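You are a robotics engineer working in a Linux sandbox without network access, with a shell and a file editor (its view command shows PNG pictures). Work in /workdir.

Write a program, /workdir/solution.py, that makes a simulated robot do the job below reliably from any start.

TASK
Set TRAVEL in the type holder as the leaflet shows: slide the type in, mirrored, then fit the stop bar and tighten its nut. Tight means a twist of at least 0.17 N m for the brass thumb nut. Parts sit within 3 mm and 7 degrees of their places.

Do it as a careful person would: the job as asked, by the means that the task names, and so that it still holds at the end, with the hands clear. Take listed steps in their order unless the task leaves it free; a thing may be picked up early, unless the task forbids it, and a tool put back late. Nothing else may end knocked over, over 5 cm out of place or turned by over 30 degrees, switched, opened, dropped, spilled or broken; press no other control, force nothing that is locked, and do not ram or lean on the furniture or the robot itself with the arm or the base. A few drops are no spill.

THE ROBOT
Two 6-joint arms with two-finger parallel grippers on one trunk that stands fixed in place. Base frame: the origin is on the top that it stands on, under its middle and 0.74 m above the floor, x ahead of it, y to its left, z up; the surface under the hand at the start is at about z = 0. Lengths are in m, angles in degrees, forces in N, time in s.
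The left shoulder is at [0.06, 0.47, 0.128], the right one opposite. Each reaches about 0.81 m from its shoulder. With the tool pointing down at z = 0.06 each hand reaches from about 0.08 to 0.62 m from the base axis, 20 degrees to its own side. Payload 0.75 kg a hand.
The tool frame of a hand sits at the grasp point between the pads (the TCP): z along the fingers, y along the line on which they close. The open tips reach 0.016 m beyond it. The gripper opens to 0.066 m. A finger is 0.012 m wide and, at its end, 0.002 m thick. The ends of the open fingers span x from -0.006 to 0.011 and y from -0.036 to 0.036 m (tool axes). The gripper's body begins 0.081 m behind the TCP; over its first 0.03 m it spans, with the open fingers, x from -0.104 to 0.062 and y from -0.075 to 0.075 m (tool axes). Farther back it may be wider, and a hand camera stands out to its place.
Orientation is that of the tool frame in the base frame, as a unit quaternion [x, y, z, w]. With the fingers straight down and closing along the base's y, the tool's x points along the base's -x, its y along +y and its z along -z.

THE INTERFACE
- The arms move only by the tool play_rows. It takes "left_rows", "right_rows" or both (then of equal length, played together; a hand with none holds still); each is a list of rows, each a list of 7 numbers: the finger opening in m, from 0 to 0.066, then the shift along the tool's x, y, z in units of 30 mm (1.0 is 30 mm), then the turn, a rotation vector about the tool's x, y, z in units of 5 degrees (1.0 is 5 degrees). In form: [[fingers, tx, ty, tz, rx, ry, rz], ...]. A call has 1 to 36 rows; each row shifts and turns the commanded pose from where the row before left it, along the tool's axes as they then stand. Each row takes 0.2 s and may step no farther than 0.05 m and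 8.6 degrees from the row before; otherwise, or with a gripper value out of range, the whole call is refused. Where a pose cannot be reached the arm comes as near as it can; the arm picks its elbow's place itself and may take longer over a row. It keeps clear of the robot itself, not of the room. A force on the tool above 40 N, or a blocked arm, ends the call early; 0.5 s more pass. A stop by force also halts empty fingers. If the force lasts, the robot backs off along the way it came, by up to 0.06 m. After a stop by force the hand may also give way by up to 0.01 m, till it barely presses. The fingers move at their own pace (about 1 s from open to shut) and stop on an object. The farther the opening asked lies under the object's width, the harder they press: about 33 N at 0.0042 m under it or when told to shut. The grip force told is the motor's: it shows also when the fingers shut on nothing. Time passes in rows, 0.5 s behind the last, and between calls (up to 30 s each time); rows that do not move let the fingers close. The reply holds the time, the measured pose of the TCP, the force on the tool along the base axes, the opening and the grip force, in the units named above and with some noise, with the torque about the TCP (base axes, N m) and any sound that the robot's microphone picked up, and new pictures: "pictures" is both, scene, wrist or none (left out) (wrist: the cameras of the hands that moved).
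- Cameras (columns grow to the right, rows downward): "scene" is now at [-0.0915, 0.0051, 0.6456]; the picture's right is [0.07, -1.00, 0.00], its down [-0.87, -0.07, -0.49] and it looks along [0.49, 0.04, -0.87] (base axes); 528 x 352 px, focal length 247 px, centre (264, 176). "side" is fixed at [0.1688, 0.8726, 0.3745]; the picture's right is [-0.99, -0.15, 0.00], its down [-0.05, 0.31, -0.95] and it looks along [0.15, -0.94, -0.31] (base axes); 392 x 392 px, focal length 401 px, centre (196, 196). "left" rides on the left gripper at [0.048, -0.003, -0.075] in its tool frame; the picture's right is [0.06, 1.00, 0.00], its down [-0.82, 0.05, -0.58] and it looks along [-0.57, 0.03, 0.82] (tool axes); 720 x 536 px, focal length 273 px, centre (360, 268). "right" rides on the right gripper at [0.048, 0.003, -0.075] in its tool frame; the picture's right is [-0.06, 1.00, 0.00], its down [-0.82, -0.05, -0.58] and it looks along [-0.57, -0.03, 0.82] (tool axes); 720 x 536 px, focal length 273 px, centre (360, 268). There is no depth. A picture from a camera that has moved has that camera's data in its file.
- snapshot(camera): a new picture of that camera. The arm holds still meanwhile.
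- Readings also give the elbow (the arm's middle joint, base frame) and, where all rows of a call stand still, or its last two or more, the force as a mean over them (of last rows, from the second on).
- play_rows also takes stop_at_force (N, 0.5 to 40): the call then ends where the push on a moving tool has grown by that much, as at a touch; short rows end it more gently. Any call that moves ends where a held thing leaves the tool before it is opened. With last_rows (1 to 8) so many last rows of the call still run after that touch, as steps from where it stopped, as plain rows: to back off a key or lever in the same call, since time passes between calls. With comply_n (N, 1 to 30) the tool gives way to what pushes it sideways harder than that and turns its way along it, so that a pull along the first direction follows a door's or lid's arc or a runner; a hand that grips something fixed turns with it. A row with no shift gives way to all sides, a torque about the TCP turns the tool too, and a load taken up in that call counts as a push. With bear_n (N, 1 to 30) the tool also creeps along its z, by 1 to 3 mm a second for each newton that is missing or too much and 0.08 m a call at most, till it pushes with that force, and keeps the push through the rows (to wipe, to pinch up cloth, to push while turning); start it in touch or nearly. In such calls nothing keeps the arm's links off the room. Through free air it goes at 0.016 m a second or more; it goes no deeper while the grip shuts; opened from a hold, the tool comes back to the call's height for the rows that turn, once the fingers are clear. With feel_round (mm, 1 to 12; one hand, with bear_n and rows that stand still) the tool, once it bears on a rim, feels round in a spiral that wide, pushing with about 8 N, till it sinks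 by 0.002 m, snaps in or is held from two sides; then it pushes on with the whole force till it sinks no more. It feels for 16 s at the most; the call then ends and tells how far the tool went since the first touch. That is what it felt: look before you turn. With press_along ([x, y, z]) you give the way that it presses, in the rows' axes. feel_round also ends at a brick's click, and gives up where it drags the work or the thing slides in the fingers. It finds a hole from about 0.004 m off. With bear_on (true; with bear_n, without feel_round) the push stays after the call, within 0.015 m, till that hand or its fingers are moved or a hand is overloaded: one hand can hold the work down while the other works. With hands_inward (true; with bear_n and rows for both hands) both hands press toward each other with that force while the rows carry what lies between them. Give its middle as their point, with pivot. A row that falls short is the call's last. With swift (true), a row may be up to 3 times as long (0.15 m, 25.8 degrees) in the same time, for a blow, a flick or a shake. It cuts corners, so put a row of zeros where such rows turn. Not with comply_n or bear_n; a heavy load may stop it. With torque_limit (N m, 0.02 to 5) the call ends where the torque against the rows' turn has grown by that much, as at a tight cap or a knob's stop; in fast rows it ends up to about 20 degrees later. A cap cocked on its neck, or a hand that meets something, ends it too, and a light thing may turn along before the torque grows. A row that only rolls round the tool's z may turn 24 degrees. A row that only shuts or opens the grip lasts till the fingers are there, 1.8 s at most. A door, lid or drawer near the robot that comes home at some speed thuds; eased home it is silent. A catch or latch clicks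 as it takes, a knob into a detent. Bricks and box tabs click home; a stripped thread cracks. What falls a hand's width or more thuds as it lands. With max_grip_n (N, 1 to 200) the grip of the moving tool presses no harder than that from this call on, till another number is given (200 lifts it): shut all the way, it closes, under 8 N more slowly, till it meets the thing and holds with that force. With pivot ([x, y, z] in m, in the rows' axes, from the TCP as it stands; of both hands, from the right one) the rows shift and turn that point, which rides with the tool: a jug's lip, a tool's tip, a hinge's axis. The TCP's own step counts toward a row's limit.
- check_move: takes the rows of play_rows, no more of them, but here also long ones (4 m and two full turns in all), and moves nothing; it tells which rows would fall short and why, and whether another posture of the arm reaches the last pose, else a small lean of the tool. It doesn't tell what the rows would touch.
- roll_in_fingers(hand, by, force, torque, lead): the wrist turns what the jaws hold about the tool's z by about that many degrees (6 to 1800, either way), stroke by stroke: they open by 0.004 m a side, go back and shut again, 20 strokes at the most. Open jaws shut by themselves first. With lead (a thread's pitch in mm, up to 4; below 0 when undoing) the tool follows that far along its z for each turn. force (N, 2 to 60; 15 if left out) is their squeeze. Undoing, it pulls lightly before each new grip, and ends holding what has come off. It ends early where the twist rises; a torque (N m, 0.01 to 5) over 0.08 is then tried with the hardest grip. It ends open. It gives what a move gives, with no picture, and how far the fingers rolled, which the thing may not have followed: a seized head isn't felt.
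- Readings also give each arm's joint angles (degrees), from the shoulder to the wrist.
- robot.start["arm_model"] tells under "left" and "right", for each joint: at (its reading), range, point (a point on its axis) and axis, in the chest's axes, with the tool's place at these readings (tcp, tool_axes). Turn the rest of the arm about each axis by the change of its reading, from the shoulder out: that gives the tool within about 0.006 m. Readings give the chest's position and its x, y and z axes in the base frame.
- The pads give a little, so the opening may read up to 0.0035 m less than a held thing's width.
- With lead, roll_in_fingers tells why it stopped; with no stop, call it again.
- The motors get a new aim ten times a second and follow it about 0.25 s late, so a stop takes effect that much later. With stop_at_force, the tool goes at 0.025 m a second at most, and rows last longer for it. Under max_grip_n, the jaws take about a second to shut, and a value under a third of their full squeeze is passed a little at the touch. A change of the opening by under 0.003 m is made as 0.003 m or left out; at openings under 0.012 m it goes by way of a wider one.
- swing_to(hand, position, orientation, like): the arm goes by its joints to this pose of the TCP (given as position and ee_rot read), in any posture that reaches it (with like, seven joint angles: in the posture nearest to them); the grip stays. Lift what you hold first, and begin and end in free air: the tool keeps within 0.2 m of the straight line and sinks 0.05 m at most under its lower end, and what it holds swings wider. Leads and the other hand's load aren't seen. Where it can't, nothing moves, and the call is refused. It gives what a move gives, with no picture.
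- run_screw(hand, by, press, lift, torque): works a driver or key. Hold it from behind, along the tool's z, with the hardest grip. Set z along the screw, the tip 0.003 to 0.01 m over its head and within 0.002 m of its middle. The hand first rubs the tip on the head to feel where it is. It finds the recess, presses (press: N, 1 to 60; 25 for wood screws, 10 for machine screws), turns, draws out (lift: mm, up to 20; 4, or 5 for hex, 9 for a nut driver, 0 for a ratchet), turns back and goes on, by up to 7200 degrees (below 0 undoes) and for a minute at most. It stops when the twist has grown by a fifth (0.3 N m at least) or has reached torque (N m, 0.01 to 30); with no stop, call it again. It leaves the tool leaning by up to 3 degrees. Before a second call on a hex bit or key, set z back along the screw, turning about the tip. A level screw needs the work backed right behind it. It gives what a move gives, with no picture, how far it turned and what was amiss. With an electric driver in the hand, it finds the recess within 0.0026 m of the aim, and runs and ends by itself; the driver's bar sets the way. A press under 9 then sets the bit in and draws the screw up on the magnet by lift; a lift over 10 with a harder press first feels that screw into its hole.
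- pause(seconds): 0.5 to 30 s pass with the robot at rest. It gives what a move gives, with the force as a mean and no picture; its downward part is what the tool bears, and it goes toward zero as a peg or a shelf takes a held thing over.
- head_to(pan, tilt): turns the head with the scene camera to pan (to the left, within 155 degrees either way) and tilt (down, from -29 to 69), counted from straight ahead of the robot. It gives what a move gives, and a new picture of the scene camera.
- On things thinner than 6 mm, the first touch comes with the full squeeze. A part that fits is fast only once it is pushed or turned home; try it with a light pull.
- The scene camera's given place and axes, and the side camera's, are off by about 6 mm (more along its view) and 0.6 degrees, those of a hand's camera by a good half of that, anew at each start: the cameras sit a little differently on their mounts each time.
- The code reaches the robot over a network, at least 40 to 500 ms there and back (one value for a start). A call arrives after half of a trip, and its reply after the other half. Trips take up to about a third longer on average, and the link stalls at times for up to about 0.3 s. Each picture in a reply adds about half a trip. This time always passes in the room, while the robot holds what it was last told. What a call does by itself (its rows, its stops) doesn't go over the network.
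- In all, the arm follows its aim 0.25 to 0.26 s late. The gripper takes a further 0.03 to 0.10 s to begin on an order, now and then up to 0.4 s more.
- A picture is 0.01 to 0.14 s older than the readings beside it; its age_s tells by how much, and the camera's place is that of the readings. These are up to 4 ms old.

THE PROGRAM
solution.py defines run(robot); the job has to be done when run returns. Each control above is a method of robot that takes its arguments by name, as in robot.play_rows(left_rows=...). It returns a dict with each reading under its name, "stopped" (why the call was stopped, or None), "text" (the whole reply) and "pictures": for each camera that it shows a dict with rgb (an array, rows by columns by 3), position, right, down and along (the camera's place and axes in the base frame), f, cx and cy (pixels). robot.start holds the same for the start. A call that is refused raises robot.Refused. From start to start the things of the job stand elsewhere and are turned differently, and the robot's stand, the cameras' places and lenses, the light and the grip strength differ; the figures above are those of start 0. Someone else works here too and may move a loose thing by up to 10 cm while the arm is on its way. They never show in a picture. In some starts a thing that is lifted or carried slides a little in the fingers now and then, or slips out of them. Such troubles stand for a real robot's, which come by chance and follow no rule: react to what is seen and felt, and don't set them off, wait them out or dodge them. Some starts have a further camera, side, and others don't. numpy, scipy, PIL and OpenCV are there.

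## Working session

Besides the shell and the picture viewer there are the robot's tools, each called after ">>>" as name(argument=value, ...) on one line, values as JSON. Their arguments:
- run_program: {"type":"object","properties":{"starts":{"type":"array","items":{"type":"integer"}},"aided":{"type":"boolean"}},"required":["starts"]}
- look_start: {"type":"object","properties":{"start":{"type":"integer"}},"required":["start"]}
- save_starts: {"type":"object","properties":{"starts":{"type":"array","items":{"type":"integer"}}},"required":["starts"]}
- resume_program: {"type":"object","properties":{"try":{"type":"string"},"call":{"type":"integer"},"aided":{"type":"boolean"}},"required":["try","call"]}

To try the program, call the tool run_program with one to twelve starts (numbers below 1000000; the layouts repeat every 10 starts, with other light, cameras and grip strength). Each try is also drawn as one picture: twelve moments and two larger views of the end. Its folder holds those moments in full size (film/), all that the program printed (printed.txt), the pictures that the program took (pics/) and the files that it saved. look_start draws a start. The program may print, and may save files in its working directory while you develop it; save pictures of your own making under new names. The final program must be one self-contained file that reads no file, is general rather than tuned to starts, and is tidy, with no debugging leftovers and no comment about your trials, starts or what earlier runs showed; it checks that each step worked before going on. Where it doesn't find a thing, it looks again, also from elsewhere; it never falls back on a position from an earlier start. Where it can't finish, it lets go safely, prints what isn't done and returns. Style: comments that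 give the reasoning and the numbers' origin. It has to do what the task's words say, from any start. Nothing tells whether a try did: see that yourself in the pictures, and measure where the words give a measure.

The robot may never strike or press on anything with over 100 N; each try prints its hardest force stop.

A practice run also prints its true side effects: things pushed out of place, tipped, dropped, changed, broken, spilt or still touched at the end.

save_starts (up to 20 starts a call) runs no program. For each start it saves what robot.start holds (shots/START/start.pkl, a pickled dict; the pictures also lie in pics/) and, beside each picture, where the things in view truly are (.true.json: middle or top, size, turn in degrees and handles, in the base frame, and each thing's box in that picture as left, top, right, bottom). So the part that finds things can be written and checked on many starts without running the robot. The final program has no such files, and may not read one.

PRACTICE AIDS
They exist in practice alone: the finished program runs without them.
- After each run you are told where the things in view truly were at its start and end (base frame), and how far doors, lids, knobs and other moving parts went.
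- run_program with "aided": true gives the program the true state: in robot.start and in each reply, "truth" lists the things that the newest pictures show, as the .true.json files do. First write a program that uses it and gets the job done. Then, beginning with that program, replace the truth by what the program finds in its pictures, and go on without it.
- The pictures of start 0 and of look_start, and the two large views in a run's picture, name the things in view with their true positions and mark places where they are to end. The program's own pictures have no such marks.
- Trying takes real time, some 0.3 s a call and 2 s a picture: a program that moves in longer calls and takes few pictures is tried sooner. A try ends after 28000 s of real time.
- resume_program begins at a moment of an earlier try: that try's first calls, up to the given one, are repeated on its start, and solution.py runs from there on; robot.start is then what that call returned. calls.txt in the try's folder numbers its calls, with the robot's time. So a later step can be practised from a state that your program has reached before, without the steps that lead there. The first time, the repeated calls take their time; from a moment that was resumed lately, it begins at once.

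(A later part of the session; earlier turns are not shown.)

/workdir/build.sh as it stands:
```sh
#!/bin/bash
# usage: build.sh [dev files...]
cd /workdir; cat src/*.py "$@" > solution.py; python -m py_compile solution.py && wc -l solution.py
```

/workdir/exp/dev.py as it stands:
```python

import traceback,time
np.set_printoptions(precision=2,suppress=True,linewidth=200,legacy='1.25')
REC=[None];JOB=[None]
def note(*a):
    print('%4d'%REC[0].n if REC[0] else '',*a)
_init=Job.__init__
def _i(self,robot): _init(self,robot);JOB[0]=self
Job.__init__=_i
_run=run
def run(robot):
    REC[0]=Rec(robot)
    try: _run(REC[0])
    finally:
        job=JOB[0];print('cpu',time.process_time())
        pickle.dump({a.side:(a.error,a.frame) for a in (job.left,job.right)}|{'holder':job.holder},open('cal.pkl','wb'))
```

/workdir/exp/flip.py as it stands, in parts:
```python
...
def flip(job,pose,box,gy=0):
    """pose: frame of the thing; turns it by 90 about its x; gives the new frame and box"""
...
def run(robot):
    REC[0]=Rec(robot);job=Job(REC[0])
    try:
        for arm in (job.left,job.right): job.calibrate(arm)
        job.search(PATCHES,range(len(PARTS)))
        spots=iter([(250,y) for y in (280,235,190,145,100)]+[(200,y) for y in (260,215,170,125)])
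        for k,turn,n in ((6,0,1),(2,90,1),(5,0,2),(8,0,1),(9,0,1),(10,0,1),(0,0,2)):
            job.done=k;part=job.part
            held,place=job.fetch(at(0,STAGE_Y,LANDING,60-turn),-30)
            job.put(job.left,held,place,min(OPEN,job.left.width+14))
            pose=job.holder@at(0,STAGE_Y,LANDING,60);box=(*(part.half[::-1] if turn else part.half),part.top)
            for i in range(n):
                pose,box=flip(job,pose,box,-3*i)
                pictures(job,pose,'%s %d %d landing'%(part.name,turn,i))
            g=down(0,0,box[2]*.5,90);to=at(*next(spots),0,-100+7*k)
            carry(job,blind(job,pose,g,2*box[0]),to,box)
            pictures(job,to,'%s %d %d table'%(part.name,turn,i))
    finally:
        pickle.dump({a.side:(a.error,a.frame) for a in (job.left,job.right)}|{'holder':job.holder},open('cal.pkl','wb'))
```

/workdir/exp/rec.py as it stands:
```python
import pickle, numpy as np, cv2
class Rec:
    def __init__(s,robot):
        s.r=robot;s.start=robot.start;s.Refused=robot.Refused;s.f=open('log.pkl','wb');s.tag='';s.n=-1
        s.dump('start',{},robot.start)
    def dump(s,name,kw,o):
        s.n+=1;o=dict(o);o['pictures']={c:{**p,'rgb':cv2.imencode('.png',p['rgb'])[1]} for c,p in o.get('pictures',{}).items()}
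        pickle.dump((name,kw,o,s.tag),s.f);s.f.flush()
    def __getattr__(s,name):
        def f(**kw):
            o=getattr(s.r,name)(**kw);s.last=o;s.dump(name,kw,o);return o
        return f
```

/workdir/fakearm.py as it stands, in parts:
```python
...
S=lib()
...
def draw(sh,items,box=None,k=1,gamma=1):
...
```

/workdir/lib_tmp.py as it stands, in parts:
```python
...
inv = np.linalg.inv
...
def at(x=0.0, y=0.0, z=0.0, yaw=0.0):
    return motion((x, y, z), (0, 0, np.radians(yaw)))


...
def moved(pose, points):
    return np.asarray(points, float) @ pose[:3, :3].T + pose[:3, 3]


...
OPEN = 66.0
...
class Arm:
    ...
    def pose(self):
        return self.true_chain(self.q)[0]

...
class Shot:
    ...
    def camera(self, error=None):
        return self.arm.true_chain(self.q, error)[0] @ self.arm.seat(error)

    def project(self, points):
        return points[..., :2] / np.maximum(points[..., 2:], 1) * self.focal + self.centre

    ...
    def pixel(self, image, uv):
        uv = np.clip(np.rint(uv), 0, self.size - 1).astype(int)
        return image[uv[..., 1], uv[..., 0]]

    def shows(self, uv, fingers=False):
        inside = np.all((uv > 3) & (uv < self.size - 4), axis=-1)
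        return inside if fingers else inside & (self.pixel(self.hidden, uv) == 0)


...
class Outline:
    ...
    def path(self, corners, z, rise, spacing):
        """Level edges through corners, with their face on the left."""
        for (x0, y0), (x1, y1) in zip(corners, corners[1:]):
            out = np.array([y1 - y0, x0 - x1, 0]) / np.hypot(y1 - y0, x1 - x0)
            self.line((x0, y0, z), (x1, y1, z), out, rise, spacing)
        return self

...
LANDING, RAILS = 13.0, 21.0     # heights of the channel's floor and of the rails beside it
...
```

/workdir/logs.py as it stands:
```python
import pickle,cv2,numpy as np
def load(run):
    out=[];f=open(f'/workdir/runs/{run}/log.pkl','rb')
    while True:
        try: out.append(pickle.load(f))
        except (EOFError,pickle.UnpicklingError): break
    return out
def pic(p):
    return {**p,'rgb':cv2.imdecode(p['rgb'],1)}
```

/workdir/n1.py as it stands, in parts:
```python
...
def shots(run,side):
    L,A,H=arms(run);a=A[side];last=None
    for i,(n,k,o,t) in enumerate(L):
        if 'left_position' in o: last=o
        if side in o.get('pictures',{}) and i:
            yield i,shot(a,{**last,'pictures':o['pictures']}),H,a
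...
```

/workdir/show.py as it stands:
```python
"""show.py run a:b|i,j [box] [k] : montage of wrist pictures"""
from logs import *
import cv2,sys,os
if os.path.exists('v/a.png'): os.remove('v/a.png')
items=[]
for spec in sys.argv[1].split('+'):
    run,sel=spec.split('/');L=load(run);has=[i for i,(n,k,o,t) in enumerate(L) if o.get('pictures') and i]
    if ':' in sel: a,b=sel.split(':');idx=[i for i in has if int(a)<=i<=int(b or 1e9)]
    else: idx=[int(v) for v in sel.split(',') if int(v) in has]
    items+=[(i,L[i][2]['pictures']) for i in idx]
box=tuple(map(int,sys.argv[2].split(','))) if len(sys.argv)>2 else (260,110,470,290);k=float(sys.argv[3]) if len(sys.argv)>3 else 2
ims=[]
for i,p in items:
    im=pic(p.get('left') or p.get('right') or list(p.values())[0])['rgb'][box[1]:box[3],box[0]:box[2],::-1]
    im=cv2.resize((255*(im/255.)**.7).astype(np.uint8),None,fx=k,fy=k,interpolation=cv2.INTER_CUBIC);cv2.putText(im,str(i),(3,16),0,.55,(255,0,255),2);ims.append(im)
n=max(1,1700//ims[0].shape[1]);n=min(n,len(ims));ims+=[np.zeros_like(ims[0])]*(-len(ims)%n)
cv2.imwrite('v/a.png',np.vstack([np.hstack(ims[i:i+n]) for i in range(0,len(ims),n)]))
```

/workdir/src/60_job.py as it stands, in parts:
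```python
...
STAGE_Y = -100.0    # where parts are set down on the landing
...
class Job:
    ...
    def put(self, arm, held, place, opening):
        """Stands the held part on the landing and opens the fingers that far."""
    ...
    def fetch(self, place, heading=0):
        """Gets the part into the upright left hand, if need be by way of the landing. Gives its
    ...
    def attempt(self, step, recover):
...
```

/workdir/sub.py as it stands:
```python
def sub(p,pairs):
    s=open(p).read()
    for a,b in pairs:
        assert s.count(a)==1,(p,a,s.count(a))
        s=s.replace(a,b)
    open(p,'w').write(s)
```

>>> run_program(starts=[38], aided=true)

```text
start 38: the program crashed; ended at 260 s after 88 calls; force stops 0; side effects: none; picture: runs/023_start38/film.png
truly, at the start (base frame, m): brass diamond ornament middle [0.286, 0.458, 0.014], turned -84.0 degrees; brass l letter middle [0.228, -0.024, 0.014], turned -86.0 degrees; brass e letter middle [0.291, 0.408, 0.014], turned -84.0 degrees; brass v letter middle [0.22, 0.451, 0.014], turned -84.0 degrees; brass a letter middle [0.172, -0.028, 0.014], turned -86.0 degrees; brass r letter middle [0.357, 0.415, 0.014], turned -84.0 degrees; brass t letter middle [0.351, 0.465, 0.014], turned -84.0 degrees; brass diamond ornament middle [0.284, -0.021, 0.014], turned -86.0 degrees; blank type spacer middle [0.175, -0.078, 0.014], turned -86.0 degrees; black stop bar middle [0.347, -0.041, 0.009], turned 4.0 degrees; brass thumb nut middle [0.291, -0.07, 0.012], turned -176.0 degrees; terrazzo candle base middle [0.33, -0.445, 0.064], turned -90.0 degrees; candle holder leaflet middle [0.605, -0.445, 0.133], turned -90.0 degrees; green type tray middle [0.307, 0.435, 0.004],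 turned -84.0 degrees; green saucer bead middle [0.446, -0.625, 0.016], turned -90.0 degrees; teal drum bead middle [0.374, -0.265, 0.02], turned -90.0 degrees
truly, at the end (base frame, m): brass diamond ornament middle [0.286, 0.458, 0.014], turned -84.0 degrees; brass l letter middle [0.228, -0.024, 0.014], turned -86.0 degrees; brass e letter middle [0.29, 0.408, 0.014], turned -86.0 degrees; brass v letter middle [0.22, 0.451, 0.014], turned -84.0 degrees; brass a letter middle [0.172, -0.028, 0.014], turned -86.0 degrees; brass r letter middle [0.356, 0.415, 0.014], turned -84.0 degrees; brass t letter middle [0.255, 0.285, 0.009], turned 32.0 degrees; brass diamond ornament middle [0.284, -0.021, 0.014], turned -86.0 degrees; blank type spacer middle [0.175, -0.078, 0.014], turned -86.0 degrees; black stop bar middle [0.347, -0.041, 0.009], turned 4.0 degrees; brass thumb nut middle [0.291, -0.07, 0.012], turned -176.0 degrees; green type tray middle [0.307, 0.435, 0.004], turned -84.0 degrees; brass k letter middle [0.225, 0.401, 0.014], turned -84.0 degrees; wooden ball bead middle [0.302, -0.265, 0.023], turned -90.0 degrees; pink saucer bead middle [0.23, -0.265, 0.016], turned -90.0 degrees; teal drum bead middle [0.302, -0.193, 0.02], turned -90.0 degrees
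d ornament [281.96 455.32   3.91] 5 1.0
  21 found E [286.86 406.17   3.6 ] 6 1.0
  21 found V [216.99 448.99   3.63] 6 0.98
  22 found R [353.74 411.98   3.63] 6 1.0
  22 found T [348.9  461.35   4.16] 6 0.99
  26 found L [220.63 -26.04   2.44] 3 0.98
  26 found spacer [169.05 -79.16   3.82] 4 1.0
  26 found thumb nut [282.39 -72.17   3.45] 0 1.0
  27 found stop bar [340.55 -43.62   2.12] 93 1.0
  28 found A [165.38 -27.83   2.14] 4 0.98
  28 found ornament [275.28 -21.46   3.59] 3 1.0
  30    look left T [-1.12  0.25 -0.17] 0.4 0.97
  31       track T [-0.73 -0.28 -0.1 ] [0.02 0.01 0.05] 0.93
  34    width -1.3 32.6
  36       holder [0.05 0.37] 0.05 0.92 82
  36       track T [-0.34 -0.5  -0.16] [0.47 0.57 0.56] 1.0
  40    down [-0.47  0.46 -1.46]
  48 blind width 22.9 24.0
  56 down [ 0.06  0.68 -0.05] [-0.3, -0.3, 0.2] [ 67.42  16.37 122.26 -89.57  25.62 113.92]
  60 pic T 0 0 landing
  62 pic T 0 0 landing
  64 pic T 0 0 landing
  65 pic T 0 0 landing
  68 blind width 22.9 24.0
  73 down [ 0.59 -1.86  0.23] [1.2, 0.3, -0.1] [ 44.44  -2.13 134.65  -1.85  46.93  75.2 ]
  77 pic T 0 0 table
  79 pic T 0 0 table
  81 pic T 0 0 table
  82 pic T 0 0 table
  83    look left E [-0.35 -0.44 -0.29] -0.2 0.98
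  84       track E [-0.14 -0.11 -0.22] [0.01 0.03 0.04] 0.99
  87    width -1.0 32.2
Traceback (most recent call last):
  File "solution.py", line 1383, in run
    job.put(job.left,held,place,min(OPEN,job.left.width+14))
    ~~~~~~~^^^^^^^^^^^^^^^^^^^^^^^^^^^^^^^^^^^^^^^^^^^^^^^^^
  File "solution.py", line 1057, in put
    held = self.hover(arm, held, place)
  File "solution.py", line 1051, in hover
    self.view(arm, at(z=CLEAR - goal[2, 3]) @ goal)
    ~~~~~~~~~^^^^^^^^^^^^^^^^^^^^^^^^^^^^^^^^^^^^^^
  File "solution.py", line 870, in view
    self.rise(arm)
    ~~~~~~~~~^^^^^
  File "solution.py", line 858, in rise
    arm.move(at(z=CLEAR - arm.pose[2, 3]) @ arm.pose, pace=8, rest=0)
    ~~~~~~~~^^^^^^^^^^^^^^^^^^^^^^^^^^^^^^^^^^^^^^^^^^^^^^^^^^^^^^^^^
  File "solution.py", line 269, in move
    raise Trouble("the %s arm was stopped: %s" % (self.side, self.reply["stopped"] or "out of reach"))
<run_path>.Trouble: the left arm was stopped: stopped in row 6 (left hand): the held thing left the tool; the commanded pose is now the measured one
```

```bash
cd /workdir && python show.py 023_start38/42:82 240,90,480,290 1.75; head -3 runs/023_start38/printed.txt
python - <<'E'
from sub import sub
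sub('exp/flip.py',[("""            held,place=job.fetch(at(0,STAGE_Y,LANDING,60-turn),-30)
            job.put(job.left,held,place,min(OPEN,job.left.width+14))
""","""            def first():
                held,place=job.fetch(at(0,STAGE_Y,LANDING,60-turn),-30)
                job.put(job.left,held,place,min(OPEN,job.left.width+14))
            job.attempt(first,job.recover)
""")])
E
./build.sh exp/rec.py exp/dev.py exp/flip.py
```

```text
  11 cal left [324.89 178.87] -0.44 [0.96 0.93 0.82 0.91 0.81 0.84 0.9  0.94 0.83 0.92] [1. 1. 1. 1. 1. 1. 1. 1. 1. 1.]
  19 cal right [319.36 194.73] 1.78 [0.94 0.93 0.93 1.   0.88 0.9  0.88] [0.96 0.99 1.   0.99 0.98 1.   1.  ]
  21 found ornament [281.96 455.32   3.91] 5 1.0
1394 solution.py
```

View /workdir/v/a.png

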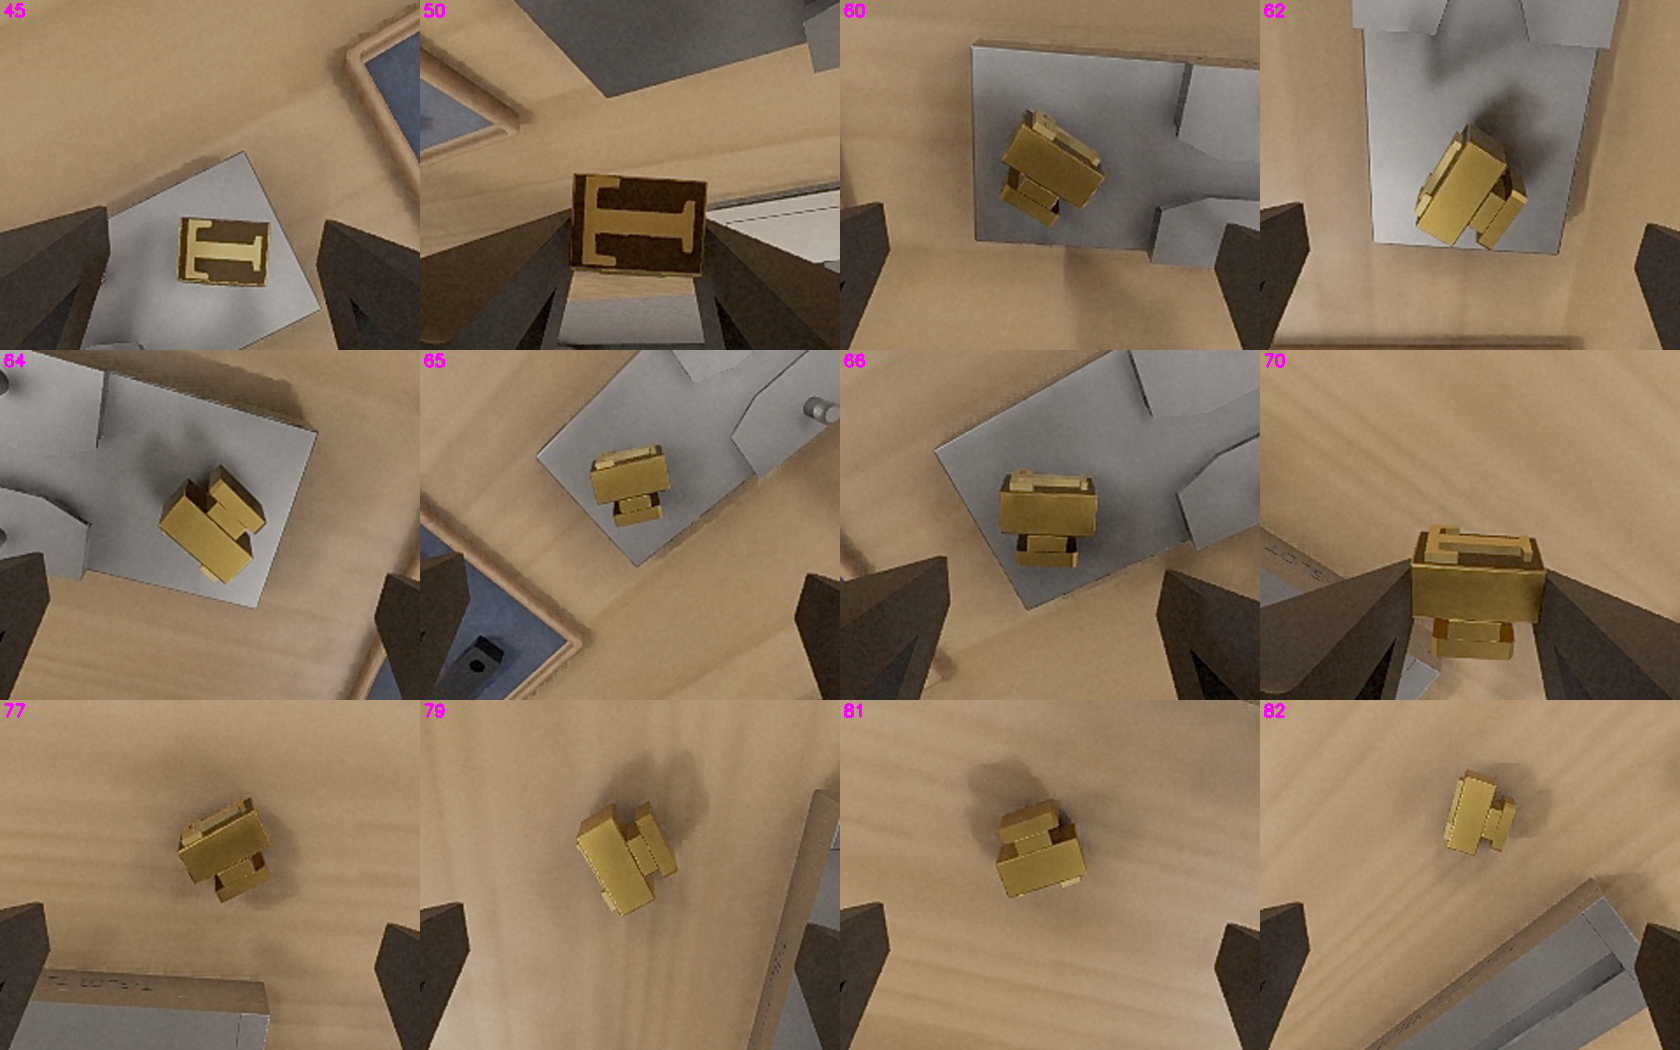

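>>> run_program(starts=[33,5], aided=true)

```text
start 33: the program crashed; ended at 1182 s after 463 calls; force stops 0; side effects: type nut is still touched; picture: runs/024_start33/film.png
truly, at the start (base frame, m): brass diamond ornament middle [0.315, 0.461, 0.014], turned -107.0 degrees; brass l letter middle [0.233, 0.008, 0.014], turned -91.0 degrees; brass e letter middle [0.3, 0.413, 0.014], turned -107.0 degrees; brass v letter middle [0.252, 0.48, 0.014], turned -107.0 degrees; brass a letter middle [0.177, 0.009, 0.014], turned -91.0 degrees; brass r letter middle [0.364, 0.393, 0.014], turned -107.0 degrees; brass t letter middle [0.378, 0.441, 0.014], turned -107.0 degrees; brass diamond ornament middle [0.289, 0.007, 0.014], turned -91.0 degrees; blank type spacer middle [0.176, -0.041, 0.014], turned -91.0 degrees; black stop bar middle [0.351, -0.019, 0.009], turned -1.0 degrees; brass thumb nut middle [0.292, -0.043, 0.012], turned 179.0 degrees; terrazzo candle base middle [0.33, -0.445, 0.064], turned -90.0 degrees; candle holder leaflet middle [0.605, -0.445, 0.133], turned -90.0 degrees; green saucer bead middle [0.446, -0.625, 0.016], turned -90.0 degrees; brass k letter middle [0.237, 0.432, 0.014], turned -107.0 degrees; green type tray middle [0.326, 0.431, 0.004], turned -107.0 degrees
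truly, at the end (base frame, m): 
eft_contact_force: [2.2, -5.0, -0.9]
left_wrist_torque: [0.05, -0.01, 0.04]
left_width: 0.0238
left_grip_force: 33.2
left_joint angles: [56.1, 26.3, 0.0, 81.5, -2.2, 71.7, 28.3]
left_elbow: [0.164, 0.315,
 430       holder [ 0.5  -1.02] -0.19 0.81 211
 431       holder [ 0.78 -0.8 ] 0.09 0.89 233
 433 found thumb nut [280.55 -50.24   4.56] 0 1.0
 435    look left thumb nut [-0.76 -0.43 -0.45] 0.0 1.0
 436       track thumb nut [ 1.48 -0.33 -4.07] [ 0.04 -0.03  0.  ] 0.93
 440    width -0.2 33.0
 442       holder [-0.3  -0.49] -0.07 0.7 117
 442       track thumb nut [-1.21  1.33  1.97] [ 1.71 -0.81  0.02] 0.54
Trying again, as the thumb nut is not where it should be.
 442    TROUBLE the thumb nut is not where it should be left [317.6   78.03  63.07] 23.8 time: 1128.6
left_position: [0.3297, 0.0785, 0.0795]
left_ee_rot: [0.24, 0.971, 0.007, 0.012]
left_contact_force: [3.5, -4.4, -0.9]
left_wrist_torque: [0.02, 0.07, 0.06]
left_width: 0.0238
left_grip_force: 32.6
left_joint angles: [56.1, 26.6, 0.0, 81.0, -1.6, 71.9, 28.7]
left_elbow: [0.1651, 0.3151,
 449       holder [ 0.39 -1.04] -0.17 0.81 212
 450       holder [ 0.47 -0.66] 0.04 0.83 217
 452 found thumb nut [279.06 -52.79   4.68] 0 1.0
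 454    look left thumb nut [-0.63 -0.11 -0.72] 0.0 1.0
 455       track thumb nut [ 0.81 -0.16 -3.22] [0.06 0.03 0.  ] 0.99
 461    width -0.4 33.2
 463       holder [-0.09 -0.75] -0.0 0.66 109
 463       track thumb nut [-0.43  2.05  2.15] [-1.18 -4.23 -0.11] 0.54
Traceback (most recent call last):
  File "solution.py", line 1385, in run
    job.attempt(first,job.recover)
    ~~~~~~~~~~~^^^^^^^^^^^^^^^^^^^
  File "solution.py", line 1262, in attempt
    return step()
  File "solution.py", line 1384, in first
    job.put(job.left,held,place,min(OPEN,job.left.width+14))
    ~~~~~~~^^^^^^^^^^^^^^^^^^^^^^^^^^^^^^^^^^^^^^^^^^^^^^^^^
  File "solution.py", line 1057, in put
    held = self.hover(arm, held, place)
  File "solution.py", line 1053, in hover
    return inv(arm.pose) @ self.see(arm, arm.pose @ held, hanging=True)
                           ~~~~~~~~^^^^^^^^^^^^^^^^^^^^^^^^^^^^^^^^^^^^
  File "solution.py", line 987, in see
    raise Trouble("the %s is not where it should be" % self.part.name)
<run_path>.Trouble: the thumb nut is not where it should be

start 5: the program crashed; ended at 1341 s after 468 calls; force stops 0; side effects: type nut is still touched; picture: runs/024_start5/film.png
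truly, at the start (base frame, m): brass diamond ornament middle [0.305, 0.394, 0.014], turned -108.0 degrees; brass l letter middle [0.218, -0.062, 0.014], turned -87.0 degrees; brass e letter middle [0.289, 0.346, 0.014], turned -108.0 degrees; brass v letter middle [0.242, 0.414, 0.014], turned -108.0 degrees; brass a letter middle [0.162, -0.065, 0.014], turned -87.0 degrees; brass r letter middle [0.352, 0.326, 0.014], turned -108.0 degrees; brass t letter middle [0.368, 0.373, 0.014], turned -108.0 degrees; brass diamond ornament middle [0.274, -0.06, 0.014], turned -87.0 degrees; blank type spacer middle [0.164, -0.115, 0.014], turned -87.0 degrees; black stop bar middle [0.337, -0.082, 0.009], turned 3.0 degrees; brass thumb nut middle [0.28, -0.11, 0.012], turned -177.0 degrees; blue type tray middle [0.248, -0.086, 0.004], turned -87.0 degrees; brass p letter middle [0.22, -0.112, 0.014], turned -87.0 degrees; steel type holder middle [0.33, 0.132, 0.02], turned -90.0 degrees; teal drum bead middle [0.302, -0.243, 0.02], turned -90.0 degrees; green type tray middle [0.315, 0.364, 0.004], turned -108.0 degrees
truly, at the end (base frame, m): brass diamond ornament middle [0.305, 0.394, 0.014], turned -108.0 degrees; brass l letter middle [0.218, -0.062, 0.014], turned -87.0 degrees; brass e letter middle [0.243, 0.241, 0.012], turned 95.0 degrees; brass v letter middle [0.242, 0.414, 0.014], turned -108.0 degrees; brass a letter middle [0.162, -0.065, 0.014], turned -87.0 degrees; brass r letter middle [0.247, 0.194, 0.01], turned 25.0 degrees; brass t letter middle [0.248, 0.287, 0.009], turned 33.0 degrees; brass diamond ornament middle [0.274, -0.06, 0.014], turned -87.0 degrees; blank type spacer middle [0.249, 0.152, 0.006], turned -133.0 degrees; black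 stop bar middle [0.247, 0.104, 0.007], turned 45.0 degrees; brass thumb nut middle [0.332, 0.031, 0.063], turned 169.0 degrees; steel type holder middle [0.33, 0.132, 0.02], turned -90.0 degrees; blue type tray middle [0.248, -0.086, 0.004], turned -87.0 degrees; brass p letter middle [0.22, -0.112, 0.014], turned -87.0 degrees; pink saucer bead middle [0.23, -0.243, 0.016], turned -90.0 degrees; teal drum bead middle [0.302, -0.243, 0.02], turned -90.0 degrees
1]
left_width: 0.0239
left_grip_force: 29.2
left_joint angles: [58.4, 36.6, 0.0, 64.1, -2.0, 82.2, 27.3]
left_elbow: [0.1787, 0.277
 435       holder [ 0.29 -0.61] -0.12 0.79 207
 436       holder [ 0.48 -0.97] 0.16 0.9 235
 438 found thumb nut [328.92  30.6    8.35] 0 0.92
 440    look left thumb nut [ 0.04 -3.22  3.88] 0.0 0.95
 441       track thumb nut [-0.19  0.11 -0.09] [-0.02  0.   -0.  ] 0.96
 444    width -0.1 29.1
 445       holder [-0.06 -0.71] -0.0 0.8 131
 445       track thumb nut [0.05 0.98 1.38] [ 1.59 -1.9   0.03] 0.51
Trying again, as the thumb nut is not where it should be.
 445    TROUBLE the thumb nut is not where it should be left [330.02  28.42  61.43] 23.900000000000002 time: 1282.0
left_position: [0.3363, 0.0392, 0.078]
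left_ee_rot: [0.271, 0.962, 0.031, -0.002]
left_contact_force: [0.8, -0.2, -2.0]
left_wrist_torque: [-0.05, 0.03, 0.04]
left_width: 0.0239
left_grip_force: 29.2
left_joint angles: [58.2, 36.5, 0.0, 64.4, -2.4, 81.8, 27.1]
left_elbow: [0.1791, 0.277
 451       holder [ 0.29 -0.68] -0.13 0.79 205
 452       holder [ 0.45 -1.15] 0.08 0.92 240
 454 found thumb nut [329.66  29.44   9.65] 0 0.95
 456    look left thumb nut [-0.08 -2.16  3.34] 0.0 0.94
 457       track thumb nut [ 0.15  0.09 -0.33] [-0.    0.01  0.  ] 1.0
 466       settle 7 [-0.63  0.72 -0.81] [0.29 0.07 0.1 ]
 467    width -0.1 29.3
 468       holder [ 0.2  -0.33] -0.01 0.82 135
 468       track thumb nut [-0.91 -0.76 -0.02] [ 1.94  3.29 -0.08] 0.56
Traceback (most recent call last):
  File "solution.py", line 1385, in run
    job.attempt(first,job.recover)
    ~~~~~~~~~~~^^^^^^^^^^^^^^^^^^^
  File "solution.py", line 1262, in attempt
    return step()
  File "solution.py", line 1384, in first
    job.put(job.left,held,place,min(OPEN,job.left.width+14))
    ~~~~~~~^^^^^^^^^^^^^^^^^^^^^^^^^^^^^^^^^^^^^^^^^^^^^^^^^
  File "solution.py", line 1057, in put
    held = self.hover(arm, held, place)
  File "solution.py", line 1053, in hover
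    return inv(arm.pose) @ self.see(arm, arm.pose @ held, hanging=True)
                           ~~~~~~~~^^^^^^^^^^^^^^^^^^^^^^^^^^^^^^^^^^^^
  File "solution.py", line 987, in see
    raise Trouble("the %s is not where it should be" % self.part.name)
<run_path>.Trouble: the thumb nut is not where it should be
```

```bash
cd /workdir && grep -h "blind width\| down \[\|TROUBLE" runs/024_start33/printed.txt | cut -c1-130 | head -60; python show.py 024_start33/436,442,455,463+024_start5/441,445,457,468 290,150,430,290 3
```

```text
  39    down [ 0.22  0.04 -0.39]
  46 blind width 23.0 24.0
  51 down [-0.3   0.69 -0.5 ] [-0.6, 0.5, 1.2] [ 67.44  16.26 122.3  -90.5   25.37 117.98]
  63 blind width 23.0 24.0
  69 down [ 0.65  0.35 -0.5 ] [0.9, -0.1, 0.1] [ 44.53  -1.14 134.25  -2.12  46.72  79.79]
  86    TROUBLE the left arm was stopped: stopped in row 13 (left hand): the held thing left the tool; the commanded pose is now t
 101    down [ 0.65  1.69 -0.75]
 109 blind width 14.8 16.0
 119 down [ 0.23  0.94 -1.3 ] [-0.6, 1.1, 0.5] [ 67.38  15.43 122.36 -87.95  24.9  115.75]
 131 blind width 15.4 16.0
 138 down [ 0.16 -0.35  0.39] [0.2, 0.2, 1.2] [ 50.31   3.59 126.94  -2.2   49.12  58.  ]
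 157    down [ 0.53  0.24 -0.42]
 166 blind width 23.0 24.0
 171 down [-0.54  1.22 -2.36] [-0.2, 1.9, 0.7] [ 67.45  15.91 122.39 -90.81  25.29 118.26]
 189 blind width 23.0 24.0
 197 down [ 0.7  -0.   -0.22] [0.5, -0.7, 1.0] [  56.18   29.5    84.46   -2.06   65.68 -151.52]
 205 blind width 23.0 24.0
 210 down [-0.16  0.1  -1.23] [-0.6, 2.8, 2.0] [ 67.63  16.37 122.46 -91.25  25.54 119.31]
 222 blind width 23.0 24.0
 229 down [ 0.77 -0.55 -0.68] [0.1, -0.6, 0.7] [ 55.18   8.7  120.05  -1.95  50.19  83.44]
 247    down [ 0.12 -0.16 -1.19]
 256 blind width 22.8 24
 261 down [-1.2  -0.59 -0.33] [0.9, -0.1, 1.3] [ 67.4   16.62 122.56 -91.81  25.69 119.38]
 275 blind width 22.8 24
 282 down [ 0.49 -0.15 -0.  ] [0.5, -0.9, 1.5] [ 58.93  15.47 110.88  -2.23  53.54 108.26]
 303    down [ 0.09 -0.41 -0.31]
 318 blind width 53.400000000000006 54
 324 down [ 0.89  0.49 -0.69] [-0.6, 0.6, 0.0] [ 67.95  16.5  122.61 -91.66  25.77 120.89]
 338 blind width 53.199999999999996 54
 343 down [ 0.53 -0.23 -0.35] [0.4, -0.3, 1.0] [ 62.31  21.22 101.35  -2.14  57.08 118.34]
 363    TROUBLE the left arm was stopped: stopped in row 6 (left hand): the held thing left the tool; the commanded pose is now th
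 381    TROUBLE the thumb nut is not where it should be left [319.05  74.68  64.94] 23.8 time: 960.5
 401    TROUBLE the thumb nut is not where it should be left [317.65  77.58  61.98] 23.8 time: 1017.4
 423    TROUBLE the thumb nut is not where it should be left [318.34  80.59  62.7 ] 23.8 time: 1075.9
 442    TROUBLE the thumb nut is not where it should be left [317.6   78.03  63.07] 23.8 time: 1128.6
```

View /workdir/v/a.png

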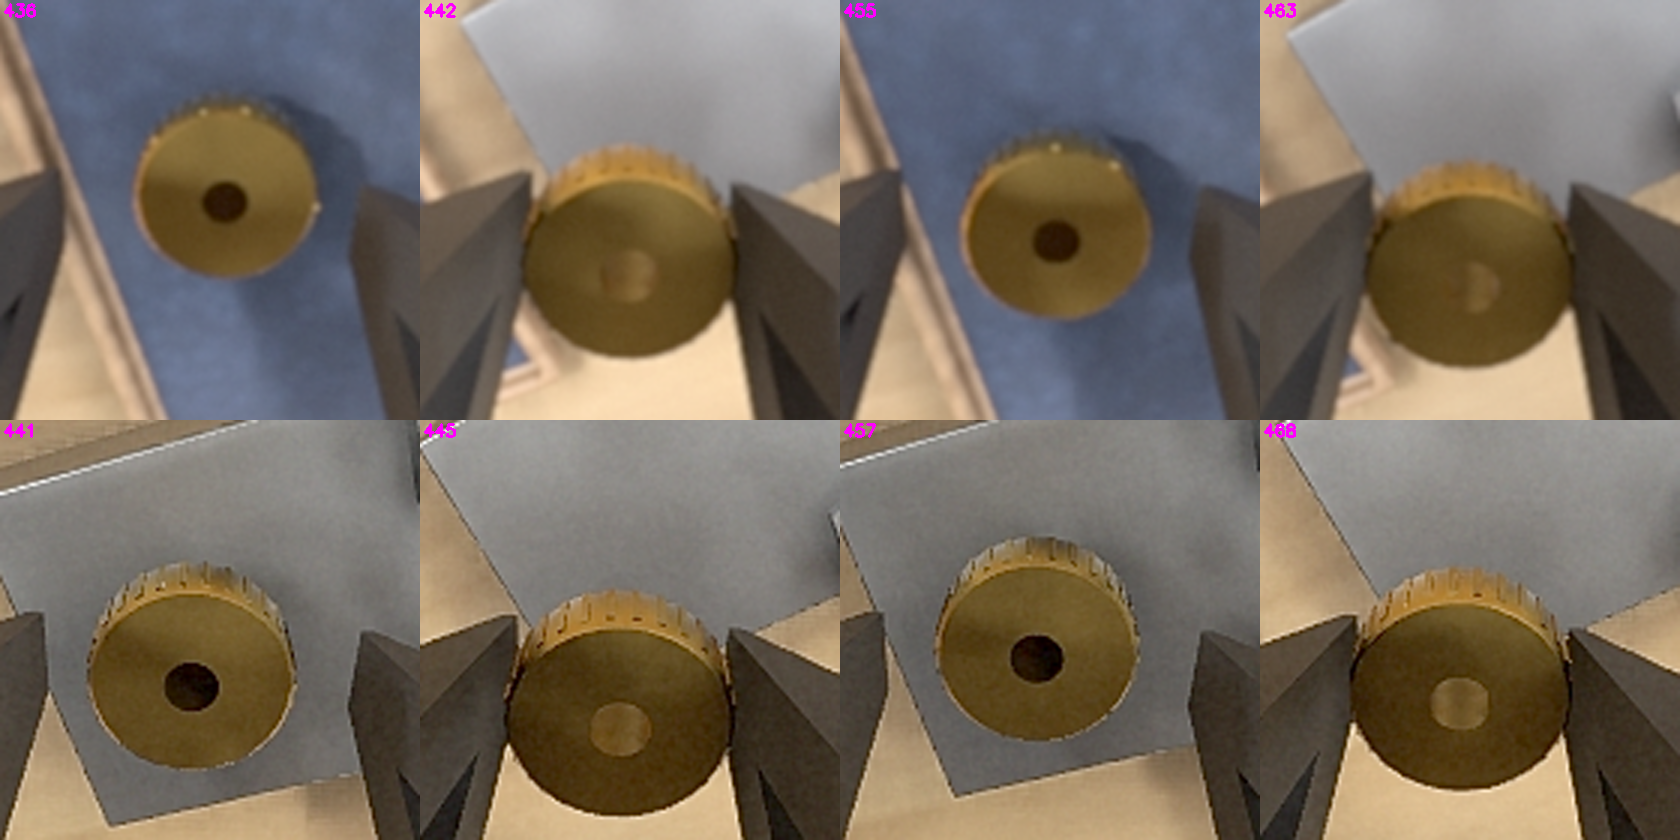

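```bash
cd /workdir && cat > f1.py <<'E'
from n1 import *
ims=[]
for run in sys.argv[1:]:
    L=load(run)
    for i,sh,H,a in shots(run,'left'):
        t=L[i][3]
        if not t or t.startswith('T 0 0 land'): continue
        P=a.pose[:3,3].copy();P[2]=22 if 'landing' in t else 10
        c=sh.project(S.moved(np.linalg.inv(sh.camera()),P))
        im=draw(sh,[],(c[0]-52,c[1]-45,c[0]+52,c[1]+45),2,.8)[:178,:206].copy();cv2.putText(im,'%d %s'%(i,t),(2,12),0,.42,(255,0,255),1);ims.append(im)
n=8;ims+=[np.zeros_like(ims[0])]*(-len(ims)%n)
cv2.imwrite('v/a.png',np.vstack([np.hstack(ims[i:i+n]) for i in range(0,len(ims),n)]))
E
python f1.py 024_start33 024_start5
```

```text
(no output)
```

View /workdir/v/a.png

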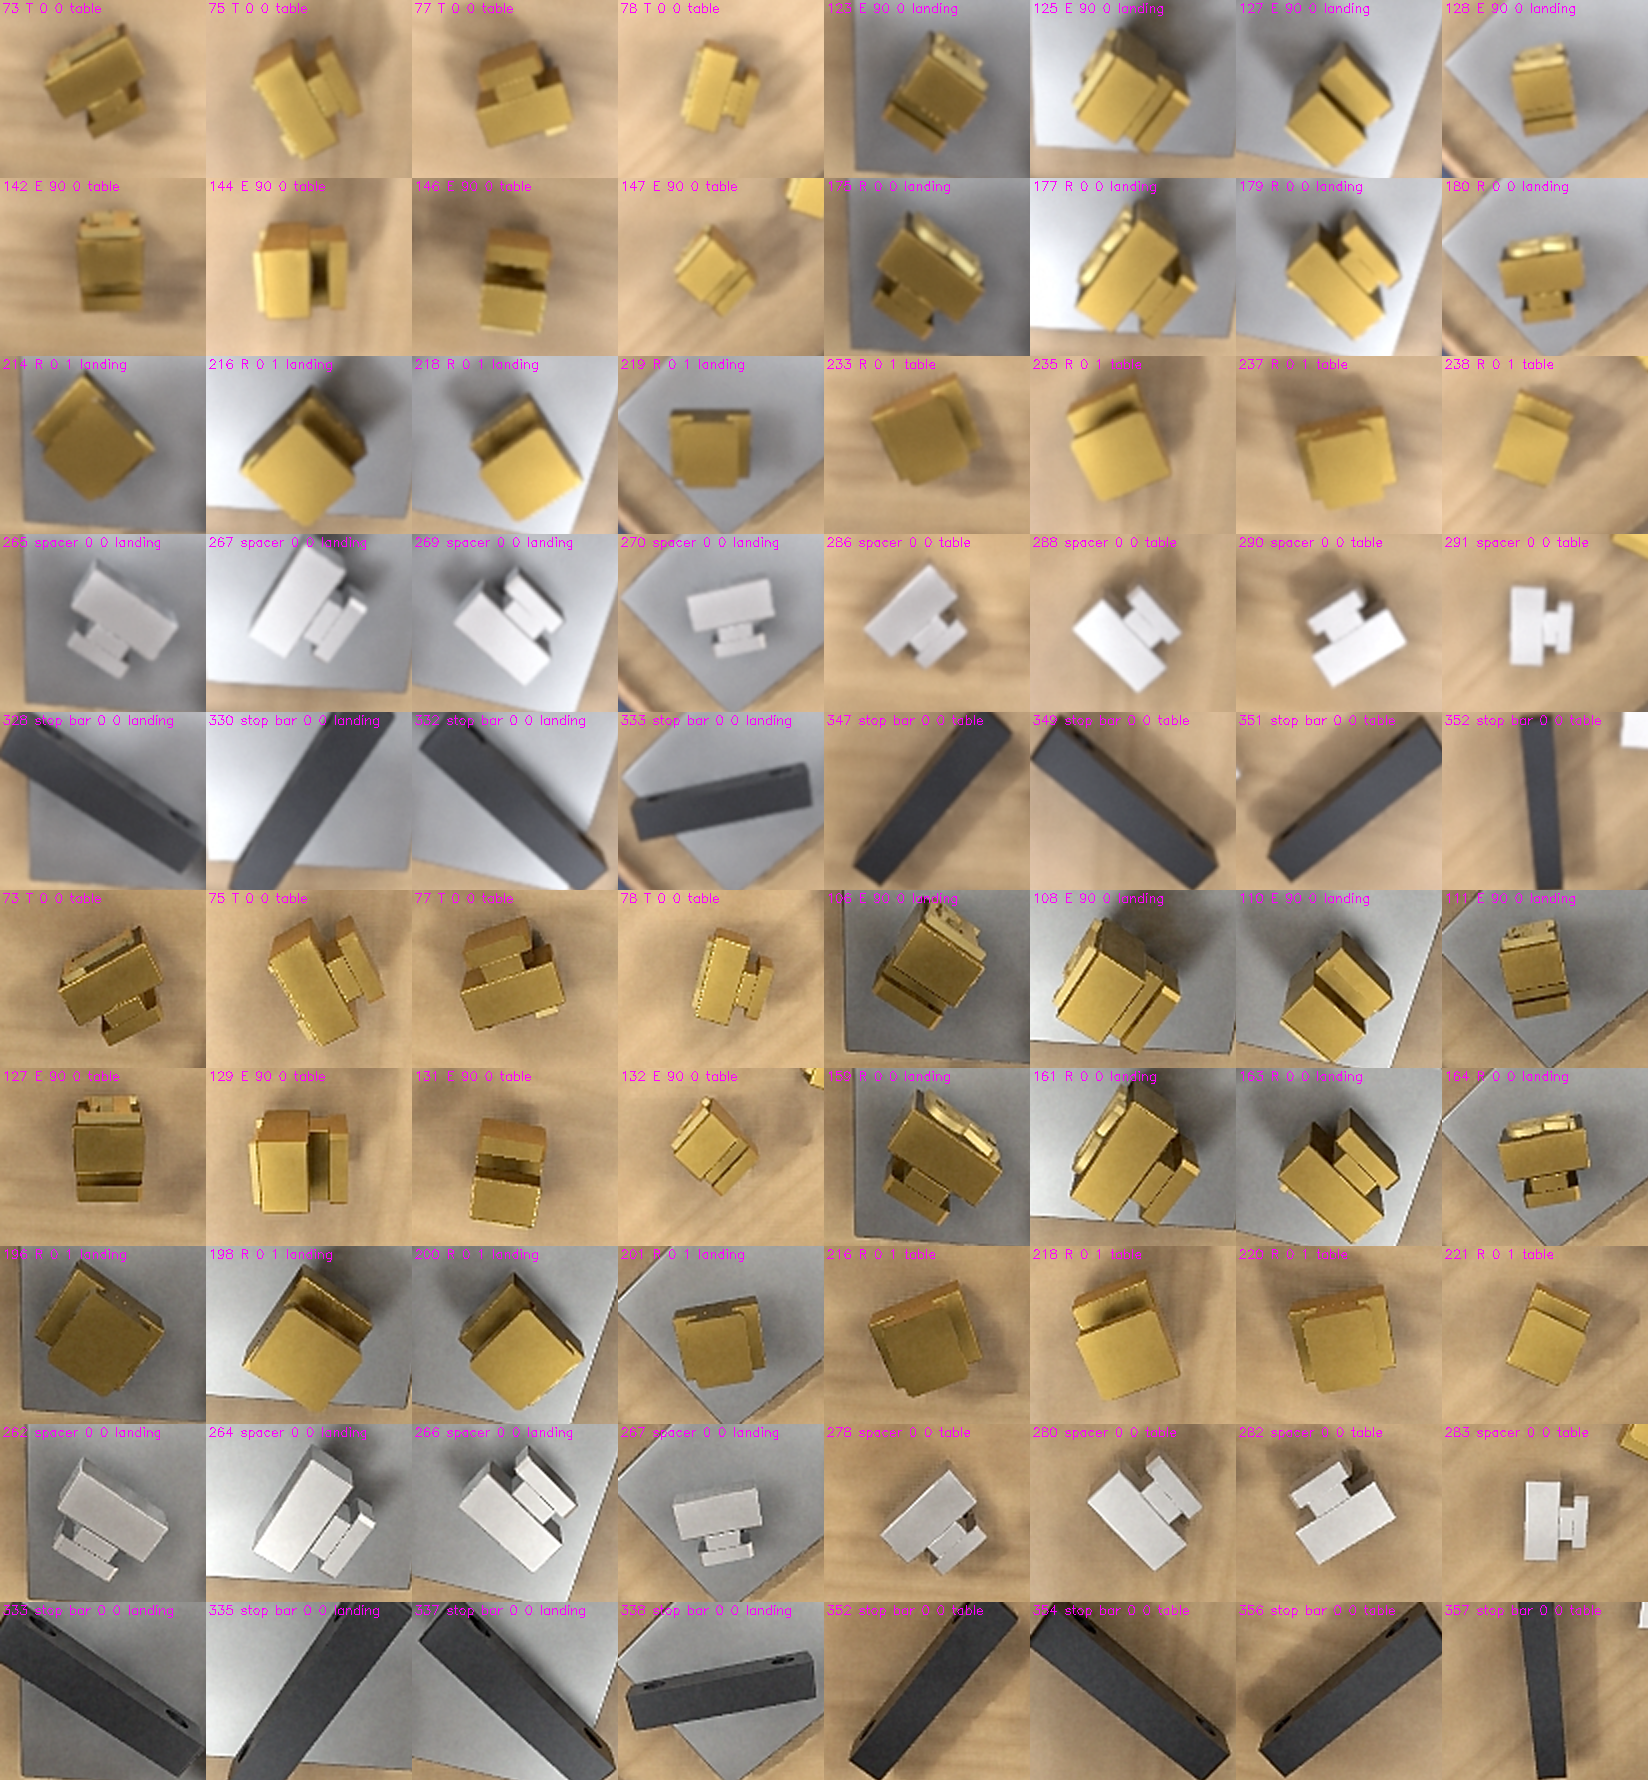

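```bash
cd /workdir && cat > f2.py <<'E'
from n1 import *
import os
def chroma(rgb):
    l=np.log(cv2.GaussianBlur(rgb.astype(np.float32),(0,0),.7)+8);return l[...,0]-l[...,1],l[...,1]-l[...,2],l.mean(2)
for d in sorted(glob.glob('runs/02[02]_*')+glob.glob('runs/024_*')):
    run=os.path.basename(d);row=run
    for side in('left','right'):
        for n,(i,sh,H,a) in enumerate(shots(run,side)):
            if n==(0 if side=='left' else 1): break
        c=chroma(sh.rgb);C=np.linalg.inv(sh.camera())@H
        for pts in ([(x,y,0) for x in(-45,-60,-80,45) for y in range(-100,100,10)],[(x,y,21) for x in(-20,-14,14,20) for y in range(-30,100,10)]):
            uv=sh.project(S.moved(C,pts));uv=uv[sh.shows(uv)]
            row+=' '+str(np.array([np.median(sh.pixel(l,uv)) for l in c]))
    print(row)
E
python f2.py; cat > f3.py <<'E'
from n1 import *
def yellow(rgb):
    l=np.log(cv2.GaussianBlur(rgb.astype(np.float32),(0,0),.7)+8);rg,gb=l[...,0]-l[...,1],l[...,1]-l[...,2]
    return rg,gb
import matplotlib;matplotlib.use('Agg');import matplotlib.pyplot as plt
fig,ax=plt.subplots(2,4,figsize=(17,9))
for A,(run,i) in zip(ax.flat,[('022_start33',244),('022_start33',251),('022_start33',257),('024_start33',233),('024_start5',216),('024_start5',221),('024_start5',278),('024_start5',352)]):
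    p=load(run)[i][2]['pictures'];p=pic(p.get('left') or p.get('right'))['rgb'][0:250,200:520]
    rg,gb=yellow(p);A.scatter(rg.ravel(),gb.ravel(),c=p.reshape(-1,3)/255,s=2);A.set_xlim(-.3,.6);A.set_ylim(-.5,1.4);A.grid();A.set_title(run+' %d'%i);A.set_facecolor('#c0d0ff')
plt.tight_layout();plt.savefig('v/a.png')
E
python f3.py
```

```text
020_start1 [0.23 0.3  4.9 ] [ 0.03 -0.02  4.93] [0.23 0.28 5.  ] [0.06 0.02 4.98]
020_start4 [0.21 0.31 4.94] [0.01 0.   4.87] [0.19 0.28 4.97] [0.   0.   4.84]
020_start5 [0.2  0.32 4.99] [0.01 0.02 4.95] [0.15 0.27 5.17] [-0.03 -0.    5.15]
020_start6 [0.22 0.33 5.2 ] [0.03 0.04 5.26] [0.16 0.28 5.3 ] [-0.02  0.02  5.2 ]
020_start7 [0.21 0.3  5.12] [0.02 0.01 5.12] [0.23 0.28 5.1 ] [0.06 0.03 5.05]
020_start9 [0.15 0.27 4.98] [-0.04 -0.03  4.87] [0.15 0.27 4.99] [-0.04 -0.01  4.89]
022_start21 [0.2  0.32 5.3 ] [0.02 0.05 5.35] [0.17 0.29 5.28] [0.04 0.06 5.17]
022_start29 [0.24 0.35 5.13] [0.04 0.03 5.13] [0.22 0.35 5.11] [0.04 0.05 4.92]
022_start30 [0.19 0.3  5.13] [0.   0.02 4.95] [0.22 0.3  5.11] [0.05 0.03 4.88]
022_start32 [0.21 0.28 5.03] [ 0.02 -0.02  5.11] [0.18 0.24 5.16] [ 0.01 -0.01  5.06]
022_start33 [0.19 0.25 5.28] [-0.   -0.03  5.37] [0.18 0.23 5.36] [ 0.   -0.04  5.22]
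022_start34 [0.23 0.39 5.26] [0.06 0.09 5.14] [0.21 0.34 5.09] [0.05 0.1  5.08]
022_start35 [0.23 0.36 5.01] [0.03 0.05 4.94] [0.18 0.31 5.11] [0.01 0.05 5.05]
022_start36 [0.22 0.34 5.06] [0.03 0.04 5.13] [0.22 0.33 5.03] [0.04 0.05 4.92]
022_start38 [0.23 0.34 4.72] [0.04 0.04 4.77] [0.2  0.28 5.23] [0.03 0.04 5.12]
022_start7 [0.21 0.3  5.13] [0.02 0.01 5.12] [0.23 0.28 5.1 ] [0.06 0.03 5.07]
024_start33 [0.18 0.25 5.3 ] [-0.   -0.03  5.37] [0.18 0.23 5.35] [ 0.   -0.04  5.22]
024_start5 [0.2  0.32 4.99] [0.01 0.02 4.95] [0.15 0.27 5.17] [-0.03 -0.    5.14]Traceback (most recent call last):
  File "/workdir/f3.py", line 5, in <module>
    import matplotlib;matplotlib.use('Agg');import matplotlib.pyplot as plt
    ^^^^^^^^^^^^^^^^^
ModuleNotFoundError: No module named 'matplotlib'
```

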